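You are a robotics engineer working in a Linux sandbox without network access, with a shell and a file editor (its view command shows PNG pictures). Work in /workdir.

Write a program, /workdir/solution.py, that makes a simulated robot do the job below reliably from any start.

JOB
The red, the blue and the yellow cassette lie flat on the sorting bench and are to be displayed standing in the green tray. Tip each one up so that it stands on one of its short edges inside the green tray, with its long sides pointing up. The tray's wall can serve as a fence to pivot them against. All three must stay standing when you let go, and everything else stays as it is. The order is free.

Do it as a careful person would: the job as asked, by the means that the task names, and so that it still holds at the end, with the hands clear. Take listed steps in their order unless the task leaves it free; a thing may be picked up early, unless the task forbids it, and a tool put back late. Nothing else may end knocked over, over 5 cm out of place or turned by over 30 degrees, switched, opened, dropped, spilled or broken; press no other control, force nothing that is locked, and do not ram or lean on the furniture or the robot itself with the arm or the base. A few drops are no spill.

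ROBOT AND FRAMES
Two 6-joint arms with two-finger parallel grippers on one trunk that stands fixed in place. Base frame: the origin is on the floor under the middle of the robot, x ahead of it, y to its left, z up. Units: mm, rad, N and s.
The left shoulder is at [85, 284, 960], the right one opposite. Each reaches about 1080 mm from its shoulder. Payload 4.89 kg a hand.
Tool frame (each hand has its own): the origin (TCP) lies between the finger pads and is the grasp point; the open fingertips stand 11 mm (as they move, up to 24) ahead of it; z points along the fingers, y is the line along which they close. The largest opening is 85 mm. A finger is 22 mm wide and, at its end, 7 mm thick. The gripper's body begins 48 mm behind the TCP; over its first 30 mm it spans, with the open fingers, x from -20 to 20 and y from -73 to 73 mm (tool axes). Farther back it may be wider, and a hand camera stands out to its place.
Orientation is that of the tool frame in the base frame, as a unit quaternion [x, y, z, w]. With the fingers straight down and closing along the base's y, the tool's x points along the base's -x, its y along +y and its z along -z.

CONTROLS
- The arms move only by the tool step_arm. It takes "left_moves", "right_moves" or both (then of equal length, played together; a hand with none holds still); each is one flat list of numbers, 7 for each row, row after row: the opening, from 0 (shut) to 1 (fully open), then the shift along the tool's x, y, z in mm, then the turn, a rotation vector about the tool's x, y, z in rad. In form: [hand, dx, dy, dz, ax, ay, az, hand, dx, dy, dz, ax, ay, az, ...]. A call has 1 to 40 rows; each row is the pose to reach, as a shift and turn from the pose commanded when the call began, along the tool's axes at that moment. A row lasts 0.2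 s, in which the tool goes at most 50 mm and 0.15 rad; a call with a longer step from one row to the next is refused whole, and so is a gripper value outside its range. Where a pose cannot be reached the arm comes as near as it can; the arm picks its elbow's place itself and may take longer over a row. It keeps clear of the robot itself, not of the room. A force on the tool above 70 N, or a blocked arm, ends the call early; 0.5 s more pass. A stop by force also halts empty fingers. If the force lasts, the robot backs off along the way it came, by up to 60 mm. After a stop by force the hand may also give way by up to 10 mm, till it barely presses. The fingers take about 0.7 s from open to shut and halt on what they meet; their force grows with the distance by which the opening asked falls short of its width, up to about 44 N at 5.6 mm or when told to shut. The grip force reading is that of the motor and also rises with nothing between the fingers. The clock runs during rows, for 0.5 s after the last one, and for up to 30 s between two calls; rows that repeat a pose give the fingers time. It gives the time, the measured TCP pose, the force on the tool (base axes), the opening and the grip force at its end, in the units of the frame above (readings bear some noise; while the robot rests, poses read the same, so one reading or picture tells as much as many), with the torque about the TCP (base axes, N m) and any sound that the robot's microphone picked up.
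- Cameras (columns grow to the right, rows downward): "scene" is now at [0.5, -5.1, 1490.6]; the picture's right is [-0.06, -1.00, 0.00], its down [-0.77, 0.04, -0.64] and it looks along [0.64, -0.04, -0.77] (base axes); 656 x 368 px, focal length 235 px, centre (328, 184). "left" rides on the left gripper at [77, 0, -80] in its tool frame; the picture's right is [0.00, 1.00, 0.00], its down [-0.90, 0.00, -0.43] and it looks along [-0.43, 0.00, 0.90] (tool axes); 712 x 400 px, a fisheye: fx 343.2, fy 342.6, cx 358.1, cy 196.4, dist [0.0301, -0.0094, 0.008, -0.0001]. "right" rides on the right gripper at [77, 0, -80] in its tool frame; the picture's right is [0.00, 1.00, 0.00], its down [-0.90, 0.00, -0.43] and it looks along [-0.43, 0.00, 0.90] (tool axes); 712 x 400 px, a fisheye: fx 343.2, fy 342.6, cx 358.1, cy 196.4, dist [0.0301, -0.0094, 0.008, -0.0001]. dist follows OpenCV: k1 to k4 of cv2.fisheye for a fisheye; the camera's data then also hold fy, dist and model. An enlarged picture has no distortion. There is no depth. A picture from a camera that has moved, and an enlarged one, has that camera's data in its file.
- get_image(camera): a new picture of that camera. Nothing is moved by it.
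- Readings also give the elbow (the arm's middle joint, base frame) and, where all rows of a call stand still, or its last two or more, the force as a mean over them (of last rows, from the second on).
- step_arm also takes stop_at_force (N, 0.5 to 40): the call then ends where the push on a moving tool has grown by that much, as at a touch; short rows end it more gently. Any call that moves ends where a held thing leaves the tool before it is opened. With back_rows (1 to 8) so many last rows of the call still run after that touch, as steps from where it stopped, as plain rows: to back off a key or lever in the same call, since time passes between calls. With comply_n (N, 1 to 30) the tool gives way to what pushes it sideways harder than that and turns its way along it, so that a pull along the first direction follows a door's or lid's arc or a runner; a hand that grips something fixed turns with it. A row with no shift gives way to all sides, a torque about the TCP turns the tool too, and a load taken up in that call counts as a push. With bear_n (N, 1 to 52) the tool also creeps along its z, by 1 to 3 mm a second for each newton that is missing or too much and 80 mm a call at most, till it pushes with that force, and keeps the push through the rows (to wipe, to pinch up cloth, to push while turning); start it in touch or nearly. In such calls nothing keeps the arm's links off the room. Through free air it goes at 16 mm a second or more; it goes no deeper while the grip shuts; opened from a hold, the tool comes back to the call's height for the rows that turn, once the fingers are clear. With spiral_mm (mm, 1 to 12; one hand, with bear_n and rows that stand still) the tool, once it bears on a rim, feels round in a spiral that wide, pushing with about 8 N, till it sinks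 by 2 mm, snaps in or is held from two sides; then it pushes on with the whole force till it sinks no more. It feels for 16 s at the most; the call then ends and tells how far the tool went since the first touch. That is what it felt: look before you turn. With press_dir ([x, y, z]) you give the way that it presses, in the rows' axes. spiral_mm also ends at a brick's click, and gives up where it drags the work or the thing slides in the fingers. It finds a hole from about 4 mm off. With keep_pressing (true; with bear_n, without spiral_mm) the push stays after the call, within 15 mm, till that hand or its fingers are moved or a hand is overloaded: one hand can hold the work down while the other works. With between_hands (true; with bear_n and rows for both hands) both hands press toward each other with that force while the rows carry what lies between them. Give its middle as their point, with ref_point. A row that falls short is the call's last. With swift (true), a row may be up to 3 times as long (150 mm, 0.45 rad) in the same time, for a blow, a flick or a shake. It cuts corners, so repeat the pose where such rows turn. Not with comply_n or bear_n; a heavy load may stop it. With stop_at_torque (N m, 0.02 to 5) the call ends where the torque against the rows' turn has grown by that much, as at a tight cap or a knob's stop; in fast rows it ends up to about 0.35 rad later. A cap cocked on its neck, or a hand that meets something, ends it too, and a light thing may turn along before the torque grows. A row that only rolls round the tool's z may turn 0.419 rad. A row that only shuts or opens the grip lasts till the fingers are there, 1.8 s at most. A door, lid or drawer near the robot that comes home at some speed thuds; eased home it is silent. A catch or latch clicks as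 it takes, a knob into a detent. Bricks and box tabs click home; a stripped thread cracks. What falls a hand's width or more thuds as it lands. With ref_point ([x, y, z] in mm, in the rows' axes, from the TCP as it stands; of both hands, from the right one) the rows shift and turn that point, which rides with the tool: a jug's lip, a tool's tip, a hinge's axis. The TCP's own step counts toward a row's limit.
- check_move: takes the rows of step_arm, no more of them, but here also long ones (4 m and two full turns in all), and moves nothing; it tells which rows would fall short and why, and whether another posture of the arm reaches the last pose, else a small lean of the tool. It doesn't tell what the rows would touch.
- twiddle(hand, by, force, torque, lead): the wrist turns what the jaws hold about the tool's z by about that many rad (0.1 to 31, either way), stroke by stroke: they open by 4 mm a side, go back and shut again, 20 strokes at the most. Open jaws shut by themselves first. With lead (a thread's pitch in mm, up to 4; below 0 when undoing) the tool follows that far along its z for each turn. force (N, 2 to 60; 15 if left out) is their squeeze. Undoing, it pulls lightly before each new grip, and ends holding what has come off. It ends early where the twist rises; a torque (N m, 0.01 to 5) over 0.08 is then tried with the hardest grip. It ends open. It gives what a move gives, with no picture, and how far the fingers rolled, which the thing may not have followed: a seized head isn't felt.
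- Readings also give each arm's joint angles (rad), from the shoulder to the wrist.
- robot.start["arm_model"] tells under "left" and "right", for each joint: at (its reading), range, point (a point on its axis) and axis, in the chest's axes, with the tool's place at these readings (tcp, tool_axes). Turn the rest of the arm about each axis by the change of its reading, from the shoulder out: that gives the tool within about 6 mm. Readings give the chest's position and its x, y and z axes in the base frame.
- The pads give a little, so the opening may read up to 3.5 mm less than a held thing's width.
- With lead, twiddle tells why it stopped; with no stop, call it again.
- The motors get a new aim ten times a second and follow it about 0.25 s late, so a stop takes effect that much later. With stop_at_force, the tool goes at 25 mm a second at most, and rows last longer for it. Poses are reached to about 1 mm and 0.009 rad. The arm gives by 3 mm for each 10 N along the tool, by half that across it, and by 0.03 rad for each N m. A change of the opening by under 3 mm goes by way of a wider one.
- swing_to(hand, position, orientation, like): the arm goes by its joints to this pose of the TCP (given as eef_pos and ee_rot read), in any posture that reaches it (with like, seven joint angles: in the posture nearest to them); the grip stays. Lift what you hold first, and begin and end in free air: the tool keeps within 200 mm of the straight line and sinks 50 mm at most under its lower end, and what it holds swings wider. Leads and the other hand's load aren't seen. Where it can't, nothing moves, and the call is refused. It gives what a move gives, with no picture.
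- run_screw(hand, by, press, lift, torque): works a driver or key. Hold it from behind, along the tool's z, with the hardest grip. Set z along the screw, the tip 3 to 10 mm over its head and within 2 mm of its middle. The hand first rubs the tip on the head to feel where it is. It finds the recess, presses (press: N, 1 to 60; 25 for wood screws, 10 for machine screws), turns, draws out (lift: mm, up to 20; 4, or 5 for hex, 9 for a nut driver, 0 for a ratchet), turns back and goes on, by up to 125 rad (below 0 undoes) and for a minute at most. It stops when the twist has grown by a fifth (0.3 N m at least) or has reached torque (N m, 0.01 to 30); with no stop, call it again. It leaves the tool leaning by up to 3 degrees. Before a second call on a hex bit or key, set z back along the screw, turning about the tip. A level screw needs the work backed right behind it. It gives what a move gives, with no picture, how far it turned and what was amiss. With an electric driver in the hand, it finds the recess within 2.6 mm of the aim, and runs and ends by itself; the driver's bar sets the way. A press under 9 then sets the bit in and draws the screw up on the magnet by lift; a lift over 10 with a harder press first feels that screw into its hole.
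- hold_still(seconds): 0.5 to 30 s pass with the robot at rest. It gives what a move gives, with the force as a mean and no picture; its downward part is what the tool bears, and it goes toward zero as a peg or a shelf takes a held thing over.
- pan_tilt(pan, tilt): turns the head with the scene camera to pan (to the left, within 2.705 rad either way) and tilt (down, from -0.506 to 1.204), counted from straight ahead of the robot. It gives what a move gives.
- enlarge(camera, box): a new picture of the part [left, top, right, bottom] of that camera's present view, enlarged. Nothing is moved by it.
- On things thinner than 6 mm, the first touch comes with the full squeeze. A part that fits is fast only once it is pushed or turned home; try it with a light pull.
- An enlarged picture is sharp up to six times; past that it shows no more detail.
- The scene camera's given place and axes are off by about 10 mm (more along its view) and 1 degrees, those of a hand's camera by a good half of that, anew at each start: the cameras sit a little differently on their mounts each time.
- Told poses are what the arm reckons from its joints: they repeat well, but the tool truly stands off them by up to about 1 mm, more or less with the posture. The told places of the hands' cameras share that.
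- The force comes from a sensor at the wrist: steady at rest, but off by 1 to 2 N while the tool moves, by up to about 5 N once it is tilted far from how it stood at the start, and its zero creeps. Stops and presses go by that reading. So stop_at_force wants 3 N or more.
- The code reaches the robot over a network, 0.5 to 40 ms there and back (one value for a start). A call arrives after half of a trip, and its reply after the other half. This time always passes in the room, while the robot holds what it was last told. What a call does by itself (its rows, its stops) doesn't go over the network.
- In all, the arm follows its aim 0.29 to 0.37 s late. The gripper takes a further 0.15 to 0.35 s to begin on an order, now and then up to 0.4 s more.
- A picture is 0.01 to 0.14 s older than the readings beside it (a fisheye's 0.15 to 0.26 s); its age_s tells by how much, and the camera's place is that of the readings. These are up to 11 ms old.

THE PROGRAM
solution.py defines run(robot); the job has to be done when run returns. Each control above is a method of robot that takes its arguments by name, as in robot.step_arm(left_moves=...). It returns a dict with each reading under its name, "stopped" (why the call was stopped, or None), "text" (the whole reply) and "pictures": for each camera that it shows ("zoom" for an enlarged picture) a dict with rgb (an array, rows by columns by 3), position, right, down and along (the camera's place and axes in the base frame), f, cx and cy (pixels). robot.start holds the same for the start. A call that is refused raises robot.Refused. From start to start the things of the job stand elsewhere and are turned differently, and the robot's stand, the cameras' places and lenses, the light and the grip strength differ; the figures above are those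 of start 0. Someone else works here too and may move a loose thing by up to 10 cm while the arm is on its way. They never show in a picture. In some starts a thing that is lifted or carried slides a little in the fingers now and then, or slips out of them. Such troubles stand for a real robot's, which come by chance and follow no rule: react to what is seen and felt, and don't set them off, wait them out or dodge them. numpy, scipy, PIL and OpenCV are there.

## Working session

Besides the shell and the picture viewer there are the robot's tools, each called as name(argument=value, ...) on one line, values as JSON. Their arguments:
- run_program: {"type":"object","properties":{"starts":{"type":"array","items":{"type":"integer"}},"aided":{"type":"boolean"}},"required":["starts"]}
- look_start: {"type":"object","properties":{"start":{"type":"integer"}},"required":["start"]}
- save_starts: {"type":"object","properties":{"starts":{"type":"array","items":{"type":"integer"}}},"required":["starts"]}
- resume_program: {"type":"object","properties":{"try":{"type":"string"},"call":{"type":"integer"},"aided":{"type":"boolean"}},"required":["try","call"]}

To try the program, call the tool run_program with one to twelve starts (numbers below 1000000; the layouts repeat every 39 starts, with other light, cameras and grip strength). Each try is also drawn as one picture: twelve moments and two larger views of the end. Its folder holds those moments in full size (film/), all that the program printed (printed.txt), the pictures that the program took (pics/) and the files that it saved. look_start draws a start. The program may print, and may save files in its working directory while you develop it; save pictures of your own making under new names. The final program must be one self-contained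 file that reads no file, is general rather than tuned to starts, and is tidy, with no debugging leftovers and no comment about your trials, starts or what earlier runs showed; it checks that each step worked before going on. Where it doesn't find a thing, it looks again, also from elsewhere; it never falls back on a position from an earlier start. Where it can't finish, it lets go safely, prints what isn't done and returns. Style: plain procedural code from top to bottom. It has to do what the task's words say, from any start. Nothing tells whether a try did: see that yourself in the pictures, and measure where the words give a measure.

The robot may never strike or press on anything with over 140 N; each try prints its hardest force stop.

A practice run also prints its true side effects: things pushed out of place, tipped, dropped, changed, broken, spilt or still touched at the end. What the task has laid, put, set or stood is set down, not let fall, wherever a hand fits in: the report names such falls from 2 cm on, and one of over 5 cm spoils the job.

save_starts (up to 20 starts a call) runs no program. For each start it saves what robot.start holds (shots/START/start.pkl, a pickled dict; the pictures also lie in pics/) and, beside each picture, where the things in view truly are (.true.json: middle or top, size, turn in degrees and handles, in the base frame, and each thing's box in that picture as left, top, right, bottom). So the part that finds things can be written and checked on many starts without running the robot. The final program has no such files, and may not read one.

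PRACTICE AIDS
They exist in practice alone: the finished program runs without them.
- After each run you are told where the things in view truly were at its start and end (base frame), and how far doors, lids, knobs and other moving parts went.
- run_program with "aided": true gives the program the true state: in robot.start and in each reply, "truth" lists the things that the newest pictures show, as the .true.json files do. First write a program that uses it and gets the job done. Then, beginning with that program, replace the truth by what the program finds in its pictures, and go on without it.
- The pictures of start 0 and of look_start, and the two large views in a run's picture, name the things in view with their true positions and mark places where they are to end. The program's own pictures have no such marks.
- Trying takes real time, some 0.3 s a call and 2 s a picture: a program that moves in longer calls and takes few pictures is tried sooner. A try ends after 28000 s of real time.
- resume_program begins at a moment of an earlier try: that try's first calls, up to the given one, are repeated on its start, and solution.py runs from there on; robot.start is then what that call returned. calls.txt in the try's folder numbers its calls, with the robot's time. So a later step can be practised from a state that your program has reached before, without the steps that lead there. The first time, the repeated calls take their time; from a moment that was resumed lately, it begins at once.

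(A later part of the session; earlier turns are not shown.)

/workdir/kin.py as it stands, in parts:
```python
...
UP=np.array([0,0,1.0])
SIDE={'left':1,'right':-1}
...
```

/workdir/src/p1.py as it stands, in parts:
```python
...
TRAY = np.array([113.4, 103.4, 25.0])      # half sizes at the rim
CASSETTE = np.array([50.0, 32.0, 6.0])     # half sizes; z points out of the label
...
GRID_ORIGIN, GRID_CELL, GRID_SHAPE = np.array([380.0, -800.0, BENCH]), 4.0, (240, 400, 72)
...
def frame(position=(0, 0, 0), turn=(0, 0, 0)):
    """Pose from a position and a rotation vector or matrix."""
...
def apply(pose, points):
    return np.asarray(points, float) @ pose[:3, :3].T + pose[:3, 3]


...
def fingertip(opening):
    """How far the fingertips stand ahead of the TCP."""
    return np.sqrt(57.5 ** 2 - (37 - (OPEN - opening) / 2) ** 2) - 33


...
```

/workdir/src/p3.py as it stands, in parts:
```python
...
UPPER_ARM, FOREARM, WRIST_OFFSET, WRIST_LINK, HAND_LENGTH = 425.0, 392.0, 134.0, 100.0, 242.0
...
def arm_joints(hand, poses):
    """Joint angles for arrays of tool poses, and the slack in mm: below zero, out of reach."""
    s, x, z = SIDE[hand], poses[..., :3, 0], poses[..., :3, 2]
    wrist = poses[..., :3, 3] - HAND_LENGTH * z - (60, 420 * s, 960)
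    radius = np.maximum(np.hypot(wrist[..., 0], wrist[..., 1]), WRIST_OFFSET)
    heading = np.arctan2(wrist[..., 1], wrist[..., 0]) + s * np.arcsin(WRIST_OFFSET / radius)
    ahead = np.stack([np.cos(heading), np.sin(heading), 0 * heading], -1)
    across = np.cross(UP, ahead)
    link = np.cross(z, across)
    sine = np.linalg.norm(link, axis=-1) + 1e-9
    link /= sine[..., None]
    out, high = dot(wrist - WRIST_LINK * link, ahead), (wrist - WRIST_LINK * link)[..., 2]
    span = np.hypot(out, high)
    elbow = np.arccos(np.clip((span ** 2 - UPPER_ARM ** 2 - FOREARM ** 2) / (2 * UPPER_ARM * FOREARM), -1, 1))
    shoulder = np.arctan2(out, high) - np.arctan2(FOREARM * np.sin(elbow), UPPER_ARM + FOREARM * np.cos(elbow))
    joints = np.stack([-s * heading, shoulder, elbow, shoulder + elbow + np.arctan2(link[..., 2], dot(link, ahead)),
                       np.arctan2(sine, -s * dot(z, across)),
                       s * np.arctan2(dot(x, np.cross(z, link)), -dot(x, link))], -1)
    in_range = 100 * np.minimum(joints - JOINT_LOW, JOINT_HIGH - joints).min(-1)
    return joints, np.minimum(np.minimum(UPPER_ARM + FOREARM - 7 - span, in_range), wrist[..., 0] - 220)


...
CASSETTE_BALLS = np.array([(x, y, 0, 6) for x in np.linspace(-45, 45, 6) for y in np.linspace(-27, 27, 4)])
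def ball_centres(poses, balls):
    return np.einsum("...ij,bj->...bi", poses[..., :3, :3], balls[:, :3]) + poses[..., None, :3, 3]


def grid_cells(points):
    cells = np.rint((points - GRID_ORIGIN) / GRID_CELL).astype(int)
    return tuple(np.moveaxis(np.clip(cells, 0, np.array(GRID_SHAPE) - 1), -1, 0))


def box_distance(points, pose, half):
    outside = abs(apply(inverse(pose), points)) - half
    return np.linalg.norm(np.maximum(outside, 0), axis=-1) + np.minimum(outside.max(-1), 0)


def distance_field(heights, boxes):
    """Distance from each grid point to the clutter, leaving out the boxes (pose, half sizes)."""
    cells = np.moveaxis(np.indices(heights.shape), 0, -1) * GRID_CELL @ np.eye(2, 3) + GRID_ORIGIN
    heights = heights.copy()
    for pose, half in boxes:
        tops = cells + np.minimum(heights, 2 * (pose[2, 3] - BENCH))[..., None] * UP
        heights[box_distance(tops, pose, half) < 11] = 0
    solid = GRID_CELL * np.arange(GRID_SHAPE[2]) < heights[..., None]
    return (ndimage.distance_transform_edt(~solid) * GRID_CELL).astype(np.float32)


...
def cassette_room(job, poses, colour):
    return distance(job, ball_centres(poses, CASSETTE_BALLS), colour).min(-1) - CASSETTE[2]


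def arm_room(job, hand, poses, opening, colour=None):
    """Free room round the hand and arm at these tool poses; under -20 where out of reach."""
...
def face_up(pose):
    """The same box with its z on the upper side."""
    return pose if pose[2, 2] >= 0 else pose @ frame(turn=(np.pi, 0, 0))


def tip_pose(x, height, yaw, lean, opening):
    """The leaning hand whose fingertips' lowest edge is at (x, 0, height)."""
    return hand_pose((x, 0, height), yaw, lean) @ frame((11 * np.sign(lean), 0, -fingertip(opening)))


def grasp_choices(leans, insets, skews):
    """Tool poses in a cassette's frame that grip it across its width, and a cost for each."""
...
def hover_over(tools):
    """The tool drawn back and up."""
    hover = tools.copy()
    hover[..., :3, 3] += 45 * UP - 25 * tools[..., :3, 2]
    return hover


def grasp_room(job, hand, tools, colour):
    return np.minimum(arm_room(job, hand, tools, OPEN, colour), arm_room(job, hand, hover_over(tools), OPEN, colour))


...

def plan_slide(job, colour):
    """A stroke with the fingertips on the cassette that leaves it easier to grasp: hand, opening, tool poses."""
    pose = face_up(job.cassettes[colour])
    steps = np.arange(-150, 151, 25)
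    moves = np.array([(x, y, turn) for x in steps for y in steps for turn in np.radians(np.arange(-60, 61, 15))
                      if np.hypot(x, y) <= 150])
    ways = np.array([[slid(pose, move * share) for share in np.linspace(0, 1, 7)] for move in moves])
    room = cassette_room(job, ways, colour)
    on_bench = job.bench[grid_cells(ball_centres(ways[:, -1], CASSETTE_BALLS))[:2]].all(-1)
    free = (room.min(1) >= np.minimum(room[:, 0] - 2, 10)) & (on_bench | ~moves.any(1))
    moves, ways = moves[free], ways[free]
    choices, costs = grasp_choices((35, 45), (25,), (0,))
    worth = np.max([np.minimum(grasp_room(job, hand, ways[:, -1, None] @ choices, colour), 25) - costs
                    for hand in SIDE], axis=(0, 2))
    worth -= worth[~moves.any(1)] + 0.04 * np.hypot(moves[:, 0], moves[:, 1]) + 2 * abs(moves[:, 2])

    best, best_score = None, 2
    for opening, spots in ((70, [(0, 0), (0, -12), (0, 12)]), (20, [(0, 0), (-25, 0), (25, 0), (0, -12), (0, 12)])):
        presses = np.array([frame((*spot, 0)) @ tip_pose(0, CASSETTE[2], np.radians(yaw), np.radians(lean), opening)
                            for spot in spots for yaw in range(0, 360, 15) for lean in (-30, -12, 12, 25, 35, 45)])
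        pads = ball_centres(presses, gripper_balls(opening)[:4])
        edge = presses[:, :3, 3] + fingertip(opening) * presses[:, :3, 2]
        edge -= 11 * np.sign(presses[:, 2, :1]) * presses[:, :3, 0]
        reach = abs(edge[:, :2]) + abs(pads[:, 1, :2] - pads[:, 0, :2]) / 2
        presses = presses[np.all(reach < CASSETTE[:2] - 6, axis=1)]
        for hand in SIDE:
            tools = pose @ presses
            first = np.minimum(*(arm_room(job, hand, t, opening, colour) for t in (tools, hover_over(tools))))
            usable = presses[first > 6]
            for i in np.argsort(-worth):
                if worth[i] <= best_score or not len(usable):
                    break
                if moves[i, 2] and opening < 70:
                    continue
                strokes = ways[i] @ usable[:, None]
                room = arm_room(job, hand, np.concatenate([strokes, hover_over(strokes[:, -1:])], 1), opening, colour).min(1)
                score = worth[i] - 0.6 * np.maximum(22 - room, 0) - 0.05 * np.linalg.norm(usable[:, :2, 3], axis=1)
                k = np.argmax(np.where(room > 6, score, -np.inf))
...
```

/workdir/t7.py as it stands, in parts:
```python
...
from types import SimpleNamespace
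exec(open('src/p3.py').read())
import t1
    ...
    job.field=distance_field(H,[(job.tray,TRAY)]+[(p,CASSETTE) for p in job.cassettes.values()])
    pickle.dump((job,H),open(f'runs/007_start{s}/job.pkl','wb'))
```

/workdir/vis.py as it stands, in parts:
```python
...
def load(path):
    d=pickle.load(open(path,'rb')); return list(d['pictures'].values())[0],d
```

```bash
cd /workdir && cat t1.py t6.py e4.py e3.py sh.py vis.py && ls runs runs/007_start20 v && nproc && free -g
```

```text
import pickle,sys,time,json
exec(open('src/p1.py').read()+open('src/p2.py').read())
np.set_printoptions(precision=1,suppress=True,linewidth=200)
def getviews(s):
    d=pickle.load(open(f'runs/007_start{s}/survey.pkl','rb'))
    V=[make_view(v,v['hand'],frame(v['tool'][0],v['tool'][1]),85,np.eye(4)) for v in d['views']]
    T={}
    for v in V:
        for t in v['truth']:
            if 'centre' in t: T[(t['name'],tuple(t['centre']))]=t
    return V,list(T.values())
def err(pose,T,name):
    t=min((t for t in T if t['name']==name),key=lambda t:np.linalg.norm(t['centre']-pose[:3,3]))
    return np.r_[pose[:2,3]-t['centre'][:2],(np.degrees(yaw_of(pose))-t['yaw']+90)%180-90]
if __name__=='__main__':
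  for s in map(int,sys.argv[1:]):
    V,T=getviews(s); S=[v for v in V if v['kind']!='cal']
    G=find_labels(S); C=find_labels([v for v in V if v['kind']=='cal'])
    print(s,[(''.join(label_colour(v,p)[0] for v,p,q in g),round(np.mean([q for v,p,q in g]),2)) for g in G])
    M=calibrate(G); M2=calibrate(find_labels(V))
    for m_ in (M,M2): print('   mounts',[np.r_[m[:3,3],np.degrees(turn_between(np.eye(4),m))] for m in m_.values()])
    out=[]
    for g in C:
        for v,p,q in g:
            if gap_between(p,v['tool'])[0]>200: continue
            p=v['told']@M[v['hand']]@inverse(v['told'])@p
            out.append(f"{np.r_[err(p,T,'cassette')[:2],p[2,3]-806]}{q:.2f}")
    print('   ',*out)
    for v in V: v['pose']=v['told']@M2[v['hand']]
    tr,sh=find_tray(S)
    print('    tray',err(tr,T,'tray'),sh)
    pickle.dump(M2,open(f'runs/007_start{s}/mount.pkl','wb'))
from t1 import *
ims=[]
for s in map(int,sys.argv[1:]):
    V,T=getviews(s); M=pickle.load(open(f'runs/007_start{s}/mount.pkl','rb'))
    V=[make_view(v,v['hand'],v['tool'],85,M[v['hand']]) for v in V if v['kind']!='cal']
    t=time.time()
    pairs=[stereo(a,b) for a,b in zip(V,V[1:]) if a['kind']==b['kind'] and a['hand']==b['hand']]
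    H=height_map(raised_points(pairs)); print(time.time()-t)
    np.save(f'runs/007_start{s}/H.npy',H)
    im=cv2.applyColorMap(np.clip(H*1.6,0,255).astype(np.uint8),cv2.COLORMAP_TURBO); im[H==0]=255
    im=cv2.resize(im,None,fx=2,fy=2,interpolation=0)
    for t in T:
        if 'size' in t:
            b=cv2.boxPoints(((t['centre'][0],t['centre'][1]),t['size'][:2],t.get('yaw',0)))
            cv2.polylines(im,[((b-GRID_ORIGIN[:2])/2+1)[:,::-1].astype(np.int32)],True,(0,0,0))
    ims.append(im[::-1,::-1])
cv2.imwrite('v/c3.png',np.vstack([np.hstack(ims[i:i+2]) for i in range(0,len(ims),2)]))
def run(robot):
    note(robot.start)
    out={'start':dict(robot.start),'views':[]}
    def shot(h,kind):
        r=robot.get_image(camera=h); p=r['pictures'][h]
        out['views'].append(dict(p,hand=h,kind=kind,tool=pose(h),truth=r['truth']))
    for h in ('left','right'):
        joint(robot,h,[480,SIDE[h]*520,1130],tool(np.pi,0),85)
    for h in ('left','right'):
        s=SIDE[h]
        for k in range(6):
            joint(robot,h,[660+35*(-1)**k,s*(500-95*k),1090],tool(np.pi,np.radians(8)),85); shot(h,'near')
        for k in range(4):
            joint(robot,h,[880+35*(-1)**k,s*(30+95*k),1070],tool(-s*0.55,np.radians(38)),85); shot(h,'far')
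        cs=[t for v in out['views'] for t in v['truth'] if t['name']=='cassette']
        c=min(cs,key=lambda t:np.hypot(t['centre'][0]-300,t['centre'][1]-s*420))['centre']
        joint(robot,h,[700,s*350,1070],tool(np.pi,0),85)
        for dy,z in ((-1.3,930),(0,990),(1.3,930)):
            R=tool(np.pi+dy,np.radians(10))
            p=np.array([c[0],c[1],z])-25*R[:,0]
            if ik(h,p,R) is not None:
                joint(robot,h,p,R,85); shot(h,'cal')
        joint(robot,h,[480,s*520,1130],tool(np.pi,0),85)
    pickle.dump(out,open('survey.pkl','wb'))
def tip(w): return 11+np.sqrt(57.5**2-(37-(85-w)/2)**2)-44
def truth(robot,cam):
    r=robot.get_image(camera=cam)
    for t in r['truth']:
        if t['name']=='cassette' and t['centre'][0]>950: print('   ',t['centre'],t['yaw'],t['tilt'],t['foot_top_z'])
    return r
def run(robot):
    np.set_printoptions(precision=2,suppress=True)
    note(robot.start)
    a=np.radians(40)
    c=np.array([683,364,806.]); yaw=np.radians(40)
    u=np.array([np.cos(yaw),np.sin(yaw),0]); R=tool(yaw,a)
    corner=c-25*u; corner[2]=801.5
    p=corner+11*R[:,0]-tip(64)*R[:,2]
    h='left'
    joint(robot,h,p+[0,0,150],R,85)
    line(robot,h,p,R,85)
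    r=play(robot,h,[pose(h)],0)
    p1,R1=pose(h)
    C=np.column_stack([-u,np.cross(UP,-u),UP]); rel=R1.T@C; off=R1.T@(c-p1)
    line(robot,h,p+[0,0,130],R,0)
    n=np.array([0,1,0.]); C2=np.column_stack([UP,np.cross(n,UP),n]); R2=C2@rel.T; p2=np.array([650,100,1000.])-R2@off
    joint(robot,h,p2,R2,0)
    joint(robot,'right',[600,-120,1060],tool(-np.pi/2,np.radians(-45)),85)
    keep('back',robot.get_image(camera='right'))
    joint(robot,h,p+[0,0,130],R,0)
    line(robot,h,p,R,0)
    r=play(robot,h,[pose(h)],85)
    line(robot,h,p+[0,0,130],R,85)
    joint(robot,h,[560,350,1150],tool(np.pi,0),85)
    h='right'
    c=np.array([1097,-201,812.]); yaw=np.radians(-10); a=np.radians(45)
    u=np.array([np.cos(yaw),np.sin(yaw),0]); R=tool(yaw,a)
    corner=c-12*u; w=35
    p=corner+11*R[:,0]-tip(w)*R[:,2]
    print(ik(h,p,R))
    joint(robot,h,p+[-150,0,200],R,w)
    line(robot,h,p+[0,0,20],R,w)
    r=line(robot,h,p-[0,0,8],R,w,step=2,stop_at_force=4,hold=0); print(pose(h)[0],p,r['right_contact_force'])
    for k in range(3):
        p0,R0=pose(h); d=R0.T@np.array([0,0,-1.2])
        r=note(robot.step_arm(right_moves=[w/85,*d,0,0,0]*3)); print(pose(h)[0],r['right_contact_force'],r['right_opening'])
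    def rel_move(dp,ang,n):
        p1,R1=pose(h); k=p1+tip(w)*R1[:,2]-11*R1[:,0]
        r=play(robot,h,[(k+np.array(dp)*t+rot(UP,ang*t)@(p1-k),rot(UP,ang*t)@R1) for t in np.linspace(0,1,n+1)[1:]],w); print(r['right_contact_force'],pose(h)[0],r['right_opening'])
        truth(robot,h)
    rel_move([-30,30,0],0,8)
    rel_move([0,0,0],-0.5,10)
    rel_move([-40,20,0],0,8)
    p1,R1=pose(h)
    line(robot,h,p1+[-30,0,60],R1,w)
    keep('d3',truth(robot,h))
import sys,cv2,numpy as np
from vis import load
run,out,cols=sys.argv[1],sys.argv[2],int(sys.argv[3])
ims=[]
for n in sys.argv[4:]:
    im=cv2.imread(f'{run}/{n}') if n.endswith('.png') else load(f'{run}/{n}.pkl')[0]['rgb'][:,:,::-1].copy()
    s=min(560/im.shape[1],315/im.shape[0]); im=cv2.resize(im,None,fx=s,fy=s,interpolation=cv2.INTER_AREA)
    im=cv2.copyMakeBorder(im,0,315-im.shape[0],0,560-im.shape[1],0)
    cv2.putText(im,n,(5,20),0,.6,(0,255,255),2); ims.append(im)
while len(ims)%cols: ims.append(ims[0]*0)
cv2.imwrite(out,np.vstack([np.hstack(ims[i:i+cols]) for i in range(0,len(ims),cols)]))
import cv2,pickle,numpy as np
def project(cam,P):
    d=(np.asarray(P,float)-cam['position'])@np.column_stack([cam['right'],cam['down'],cam['along']])
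    x,y,z=d[...,0],d[...,1],d[...,2]
    if cam.get('model')=='fisheye':
        r=np.hypot(x,y)+1e-9; t=np.arctan2(r,z); k=cam['dist']; t2=t*t
        s=t*(1+t2*(k[0]+t2*(k[1]+t2*(k[2]+t2*k[3]))))/r
    else: s=1/np.maximum(z,1e-3)
    return np.stack([cam['cx']+cam['f']*x*s,cam['cy']+cam.get('fy',cam['f'])*y*s],-1)
def sample(cam,P):
    uv=project(cam,P).astype(np.float32)-0.5
    return cv2.remap(cam['rgb'],uv[...,0],uv[...,1],cv2.INTER_LINEAR)
def load(path):
    d=pickle.load(open(path,'rb')); return list(d['pictures'].values())[0],d
runs:
003_start20
004_start20
005_start20
006_start20
007_start0
007_start10
007_start20
007_start21
007_start3
007_start30
007_start31
007_start37
007_start4
007_start8

runs/007_start20:
H.npy
calls.txt
film
film.png
job.pkl
mount.pkl
pics
printed.txt
solution.py
survey.pkl

v:
a.png
b.png
c.png
c1.png
c2.png
c3.png
2
               total        used        free      shared  buff/cache   available
Mem:               3           0           3           0           0           3
Swap:              0           0           0
```

View /workdir/start0/pics/000_scene.png

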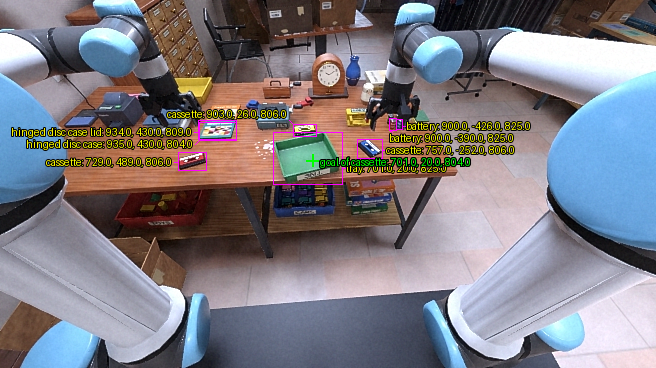

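```bash
cd /workdir && cat > t9.py <<'EOF'
from t1 import *
from types import SimpleNamespace
exec(open('src/p3.py').read())
ims=[]
for s in map(int,sys.argv[1:]):
    job,H=pickle.load(open(f'runs/007_start{s}/job.pkl','rb'))
    F=job.field[:,:,1]
    im=cv2.applyColorMap(np.clip(H*1.6,0,255).astype(np.uint8),cv2.COLORMAP_TURBO); im[H==0]=255
    im[(H>0)&(job.field[:,:,0]>0)]=(200,200,255)
    im[~job.bench&(H==0)]=215
    im=cv2.resize(im,None,fx=3,fy=3,interpolation=0)
    for p,half in [(job.tray,TRAY)]+[(p,CASSETTE) for p in job.cassettes.values()]:
        b=apply(p,np.array([(-1,-1,0),(-1,1,0),(1,1,0),(1,-1,0)])*half)[:,:2]
        cv2.polylines(im,[((b-GRID_ORIGIN[:2])*3/4+1)[:,::-1].astype(np.int32)],True,(0,0,0))
    im=im[::-1,::-1][30:-90,100:-100].copy(); cv2.putText(im,str(s),(10,30),0,1,(0,0,0),2)
    ims.append(im)
    for c,p in job.cassettes.items(): print(s,c,p[:2,3],cassette_room(job,p[None],c))
cv2.imwrite('v/c3.png',np.vstack([np.hstack(ims[i:i+2]) for i in range(0,len(ims),2)]))
EOF
python3 t9.py 3 4 31 37
```

```text
3 0 [1086. -161.] [10.5]
3 1 [ 841. -190.] [10.5]
3 2 [731. 230.] [10.]
4 0 [1073. -217.] [11.]
4 1 [ 777. -397.] [106.6]
4 2 [757. 188.] [8.4]
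31 0 [1087. -213.] [10.]
31 1 [678. 368.] [10.5]
31 2 [ 651. -303.] [8.4]
37 0 [1081. -199.] [10.5]
37 1 [ 849. -271.] [26.]
37 2 [704. 389.] [10.5]
```

View /workdir/v/c3.png

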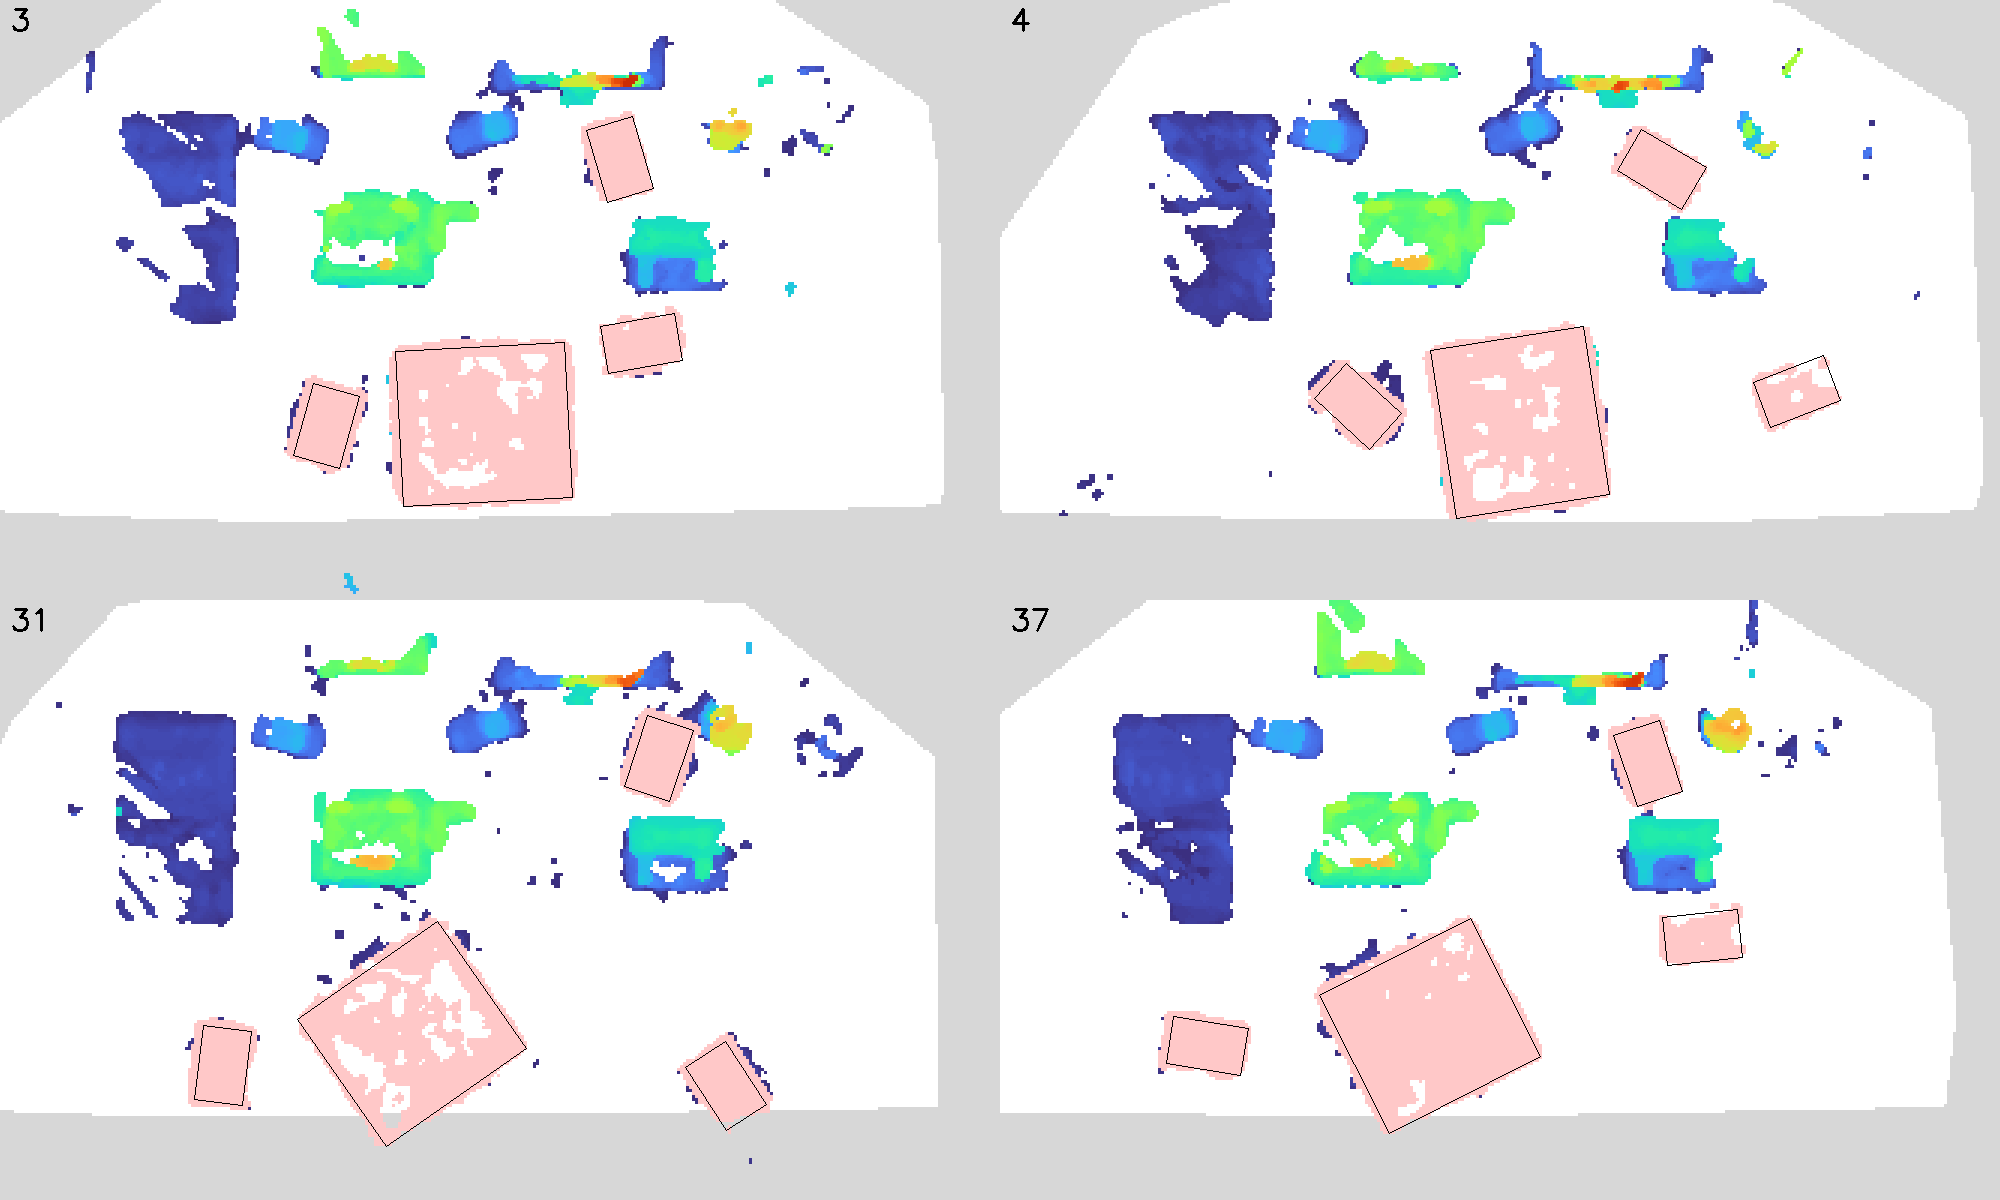

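```bash
cd /workdir && python3 - <<'EOF'
import re
p=open('src/p3.py').read()
p=p.replace("""        heights[box_distance(tops, pose, half) < 11] = 0
""","""        heights[box_distance(tops, pose, half) < 11] = 0
    heights[(heights < 15) & ~ndimage.binary_opening(heights > 0, np.ones((6, 6)))] = 0
    heights[~ndimage.binary_opening(heights > 0, np.ones((2, 2)))] = 0
""")
p=p.replace("""    return joints, np.minimum(np.minimum(UPPER_ARM + FOREARM - 7 - span, in_range), wrist[..., 0] - 220)
""","""    own_side = np.minimum(wrist[..., 0] - 220, s * wrist[..., 1] + 620)
    return joints, np.min([UPPER_ARM + FOREARM - 7 - span, in_range, own_side], axis=0)
""")
open('src/p3.py','w').write(p)
EOF
cat > t7b.py <<'EOF'
from t1 import *
from types import SimpleNamespace
exec(open('src/p3.py').read())
for s in map(int,sys.argv[1:]):
    job,H=pickle.load(open(f'runs/007_start{s}/job.pkl','rb'))
    job.field=distance_field(H,[(job.tray,TRAY)]+[(p,CASSETTE) for p in job.cassettes.values()])
    pickle.dump((job,H),open(f'runs/007_start{s}/job.pkl','wb'))
EOF
python3 t7b.py 0 3 4 8 10 20 21 30 31 37 && python3 t8.py 0 3 4 8 10 20 21 30 31 37
```

```text
start 0
   0 [903.  26.] -83 right lean 45 yaw 97 room 12.6 t 0.2 stand [42.8 48.7] -165 23.4
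   1 [ 757. -252.] -153 right lean 45 yaw 27 room 30.0 t 0.1 stand [  9.3 -34.8] -165 30.0
   2 [729. 489.] -68 left lean 45 yaw -68 room 30.0 t 0.1 stand [-61.5  20.8] -165 30.0
start 3
   0 [1086. -161.] -164 right lean 30 yaw 22 room 5.0 t 0.1 slide right 20 35 31 room 12.4 0.3
   0 [1086. -211.] -164 right lean 30 yaw 16 room 9.0 t 0.1 no slide
stand [52.  38.8] -132 11.9
   1 [ 841. -190.] 100 right lean 40 yaw 100 room 13.5 t 0.1 stand [  1.9 -36. ] -177 28.3
   2 [731. 230.] 164 left lean 45 yaw -16 room 30.0 t 0.1 stand [-55.8  33.1] -177 30.0
start 4
   0 [1073. -217.] -121 right lean 40 yaw 47 room -3.0 t 0.1 slide right 20 -30 179 room 18.6 0.3
   0 [1023.  -92.] -121 right lean 30 yaw 59 room 18.9 t 0.1 stand [65.5 46.8] -171 18.9
   1 [ 777. -397.] 111 right lean 45 yaw 111 room 22.0 t 0.1 stand [  5.6 -35.6] -171 22.0
   2 [757. 188.] -132 left lean 45 yaw -132 room 22.0 t 0.1 stand [-59.   27.1] -171 22.0
start 8
   0 [1072. -113.] -154 right lean 30 yaw 26 room 10.9 t 0.1 stand [74.3 30.9] 176 10.9
   1 [ 815. -282.] -12 right lean 45 yaw -12 room 30.0 t 0.1 stand [ -2.5 -35.9] 176 30.0
   2 [735. 254.] -91 left lean 45 yaw -91 room 30.0 t 0.2 stand [-51.4  39.7] 176 30.0
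start 10
   0 [ 950. -141.] 7 right lean 30 yaw -5 room 14.6 t 0.1 stand [37.8 34.1] 117 19.2
   1 [768. 471.] 144 left lean 45 yaw -36 room 26.7 t 0.1 stand [-19.9 -35. ] 177 26.7
   2 [ 686. -355.] 102 right lean 45 yaw 102 room 21.7 t 0.1 stand [-52.   38.8] 177 21.7
start 20
   0 [1097. -201.] -75 right lean 50 yaw -63 room -132.9 t 0.1 slide right 20 45 -15 room 6.3 0.4
   0 [ 997. -126.] -75 left lean 50 yaw -63 room -31.4 t 0.1 slide right 70 25 30 room 31.6 0.3
   0 [ 997. -151.] -45 right lean 40 yaw -45 room 17.5 t 0.1 stand [56.9 31.2] -155 17.5
   1 [ 697. -260.] -179 right lean 45 yaw -179 room 26.8 t 0.1 stand [ -3.1 -35.9] 175 30.0
   2 [683. 364.] -140 left lean 45 yaw -140 room 30.0 t 0.1 stand [-50.7  40.6] 175 30.0
start 21
   0 [934. 289.] 111 left lean 45 yaw -69 room 23.4 t 0.1 stand [48.5 43.2] -172 23.4
   1 [ 877. -163.] -148 right lean 45 yaw 38 room -8.4 t 0.1 slide right 70 25 -58 room 27.2 0.4
   1 [ 852. -113.] -103 left lean 45 yaw -103 room 30.0 t 0.2 stand [  5.  -35.6] -172 30.0
   2 [561. -21.] 9 right lean 45 yaw 9 room 30.8 t 0.1 stand [-56.   10.3] -172 31.0
start 30
   0 [1078. -165.] 69 right lean 50 yaw 57 room -4.0 t 0.1 slide right 20 45 -6 room 28.2 0.4
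   0 [978. -90.] 69 right lean 40 yaw 69 room 19.0 t 0.1 stand [26.7 59.1] -118 25.6
   1 [ 818. -136.] 111 right lean 45 yaw 111 room 22.0 t 0.1 stand [ 19.1 -30.5] -148 22.0
   2 [676. 395.] -81 left lean 45 yaw -81 room 22.0 t 0.1 stand [-64.9   1.9] -148 22.0
start 31
   0 [1087. -213.] -18 right lean 35 yaw -12 room 1.0 t 0.1 slide right 20 -30 -168 room 14.2 0.4
   0 [1062. -113.] -18 right lean 45 yaw -18 room 11.0 t 0.1 stand [23.6 60.5] -145 23.4
   1 [678. 368.] 173 left lean 45 yaw -7 room 30.0 t 0.2 stand [ 20.6 -29.5] -145 30.0
   2 [ 651. -303.] -147 right lean 45 yaw -147 room 30.0 t 0.1 stand [-64.9  -1.5] -145 30.0
start 37
   0 [1081. -199.] 18 right lean 30 yaw 18 room 5.6 t 0.1 no slide
stand [31.8 56.6] -108 11.9
   1 [ 849. -271.] 96 right lean 45 yaw 96 room 18.0 t 0.1 stand [ 16.3 -32.1] -153 32.0
   2 [704. 389.] -99 left lean 45 yaw -99 room 30.0 t 0.1 stand [-64.5   7.6] -153 30.0
```

```bash
cd /workdir && cat > t10.py <<'EOF'
from t1 import *
from types import SimpleNamespace
src=open('src/p3.py').read()
src=src.replace("    best, best_score = None, 2\n","    best, best_score = None, 2\n    print('free',len(moves),[(moves[i],round(worth[i],1)) for i in np.argsort(-worth)[:5]])\n")
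src=src.replace("            usable = presses[first > 6]\n","            usable = presses[first > 6]; print(opening,hand,len(usable),first.max())\n")
exec(src)
for s in map(int,sys.argv[1:]):
    job,H=pickle.load(open(f'runs/007_start{s}/job.pkl','rb'))
    plan_slide(job,0)
EOF
python3 t10.py 37 3 20
```

```text
free 107 [(array([-25. , 125. ,   0.3]), np.float64(20.5)), (array([-25. , 125. ,  -0.5]), np.float64(14.1)), (array([-25. , 100. ,  -0.5]), np.float64(13.9)), (array([-50. , 125. ,   0.3]), np.float64(12.1)), (array([-50. , 125. ,   0.5]), np.float64(6.1))]
70 left 0 -151.3228135627154
70 right 0 -66.97209327311157
20 left 0 -128.6472525564925
20 right 6 17.09447479248047
free 209 [(array([-50. ,  50. ,  -0.8]), np.float64(45.8)), (array([-75. ,  50. ,  -0.8]), np.float64(45.0)), (array([-50. , 125. ,   0.3]), np.float64(44.3)), (array([-25. , 100. ,   0.3]), np.float64(44.2)), (array([-75. , 125. ,   0.3]), np.float64(43.8))]
70 left 0 -138.103887634368
70 right 0 -89.1536357204393
20 left 0 -111.39565496430089
20 right 2 13.0
free 228 [(array([-75. ,  25. ,   0.5]), np.float64(198.1)), (array([-75. ,  50. ,   0.8]), np.float64(195.3)), (array([-100. ,   50. ,    0.5]), np.float64(193.8)), (array([-75., 100.,  -1.]), np.float64(193.8)), (array([-50., 100.,  -1.]), np.float64(192.8))]
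70 left 0 -171.98172384690292
70 right 0 -6.507577896118164
20 left 0 -140.67664422968096
20 right 1 19.735923767089844
```

```bash
cd /workdir && python3 - <<'EOF'
p=open('src/p3.py').read()
old=p[p.index("def plan_slide"):]
new='''def slide_ways(job, colour):
    """Straight and bowed ways along which a lying cassette can slide, the turn on each, and what each gains."""
    pose = face_up(job.cassettes[colour])
    steps, share = np.arange(-150, 151, 25), np.linspace(0, 1, 9)[:, None]
    moves = np.array([share * (x, y, turn) + bow * share * (1 - share) * (-y, x, 0) for x in steps for y in steps
                      for turn in np.radians(np.arange(-60, 61, 15)) for bow in (0, -0.6, 0.6)
                      if np.hypot(x, y) <= 150 and (not bow or np.hypot(x, y) > 60)])
    ways = np.zeros(moves.shape[:2] + (4, 4)) + pose
    ways[..., :2, 3] += moves[..., :2]
    ways[..., :3, :3] = (Rotation.from_rotvec(moves.reshape(-1, 3) * UP).as_matrix() @ pose[:3, :3]).reshape(-1, 9, 3, 3)
    room = cassette_room(job, ways, colour)
    on_bench = job.bench[grid_cells(ball_centres(ways[:, -1], CASSETTE_BALLS))[:2]].all(-1)
    stays = ~moves.any((1, 2))
    free = stays | on_bench & (room.min(1) >= np.minimum(room[:, 0] - 2, 8))
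    moves, ways, room = moves[free], ways[free], room[free]
    choices, costs = grasp_choices((35, 45), (25,), (0,))
    gain = np.max([np.minimum(grasp_room(job, hand, ways[:, -1, None] @ choices, colour), 25) - costs
                   for hand in SIDE], axis=(0, 2))
    length = np.linalg.norm(np.diff(moves[..., :2], axis=1), axis=2).sum(1)
    effort = 0.04 * length + 2 * abs(moves[:, -1, 2]) + 0.2 * np.maximum(20 - room[:, 3:].min(1), 0)
    return ways, moves[:, -1, 2], gain - gain[stays[free]] - effort


def press_choices(opening, spots):
    """Tool poses in a lying cassette's frame that have both fingertips on its upper face."""
    presses = np.array([frame((*spot, 0)) @ tip_pose(0, CASSETTE[2], np.radians(yaw), np.radians(lean), opening)
                        for spot in spots for yaw in range(0, 360, 10) for lean in (-40, -30, -12, 12, 25, 35, 45, 52)])
    middle = presses[:, :3, 3] + fingertip(opening) * presses[:, :3, 2]
    middle -= 11 * np.sign(presses[:, 2, :1]) * presses[:, :3, 0]
    spread = abs(presses[:, :2, 1]) * (opening / 2 + 3.5)
    return presses[np.all(abs(middle[:, :2]) + spread < CASSETTE[:2] - 6, axis=1)]


def plan_slide(job, colour):
    """A stroke that leaves a cassette easier to grasp: hand, opening, tool poses, its end pose; or None.

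    Only widely set fingertips can turn it.
    """
    ways, turns, gains = slide_ways(job, colour)
    best, best_score = None, 2
    for opening, along in ((70, [0]), (20, [0, -15, 15, -28, 28])):
        presses = press_choices(opening, [(x, 0) for x in along] + [(0, -12), (0, 12)])
        for hand in SIDE:
            tools = ways[0, 0] @ presses
            usable = presses[np.minimum(*(arm_room(job, hand, t, opening, colour) for t in (tools, hover_over(tools)))) > 6]
            for i in np.argsort(-gains):
                if gains[i] <= best_score or not len(usable):
                    break
                if turns[i] and opening < 70:
                    continue
                strokes = ways[i] @ usable[:, None]
                with_lift = np.concatenate([strokes, hover_over(strokes[:, -1:])], 1)
                room = arm_room(job, hand, with_lift, opening, colour).min(1)
                score = gains[i] - 0.6 * np.maximum(22 - room, 0) - 0.05 * np.linalg.norm(usable[:, :2, 3], axis=1)
                k = np.argmax(np.where(room > 6, score, -np.inf))
                if room[k] > 6 and score[k] > best_score:
                    best, best_score = (hand, opening, strokes[k], ways[i, -1]), score[k]
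    return best
'''
open('src/p3.py','w').write(p.replace(old,new))
EOF
python3 t8.py 3 4 20 21 30 31 37 | grep -v "^   [12].*stand"
```

```text
start 3
   0 [1086. -161.] -164 right lean 30 yaw 22 room 5.0 t 0.1 slide right 20 35 26 room 13.0 0.7
   0 [1086. -211.] -164 right lean 30 yaw 16 room 9.0 t 0.1 no slide
stand [52.  38.8] -132 11.9
start 4
   0 [1073. -217.] -121 right lean 40 yaw 47 room -3.0 t 0.1 slide right 20 35 -11 room 18.8 0.5
   0 [998. -92.] -121 right lean 40 yaw 59 room 19.0 t 0.1 stand [47.7 44. ] -141 25.6
start 20
   0 [1097. -201.] -75 right lean 50 yaw -63 room -132.9 t 0.1 slide right 20 45 -15 room 6.3 0.7
   0 [ 997. -126.] -75 left lean 50 yaw -63 room -31.4 t 0.1 slide right 70 25 25 room 21.8 0.7
   0 [1022. -176.] -45 right lean 45 yaw -45 room 23.4 t 0.2 stand [56.9 31.2] 175 23.4
start 21
   0 [934. 289.] 111 left lean 45 yaw -69 room 23.4 t 0.2 stand [48.5 43.2] -172 23.4
   1 [ 877. -163.] -148 right lean 45 yaw 38 room -8.4 t 0.1 slide right 70 25 -58 room 28.8 0.8
start 30
   0 [1078. -165.] 69 right lean 50 yaw 57 room -4.0 t 0.1 slide right 70 -40 179 room 22.2 0.5
   0 [978. -90.] 54 right lean 45 yaw 54 room 22.0 t 0.1 stand [26.7 59.1] -148 22.0
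start 31
   0 [1087. -213.] -18 right lean 35 yaw -12 room 1.0 t 0.1 slide right 20 35 32 room 9.5 0.5
   0 [1037.  -88.] -18 right lean 45 yaw -18 room 23.4 t 0.1 stand [23.6 60.5] -145 23.4
start 37
   0 [1081. -199.] 18 right lean 30 yaw 18 room 5.6 t 0.1 no slide
stand [31.8 56.6] -108 11.9
```

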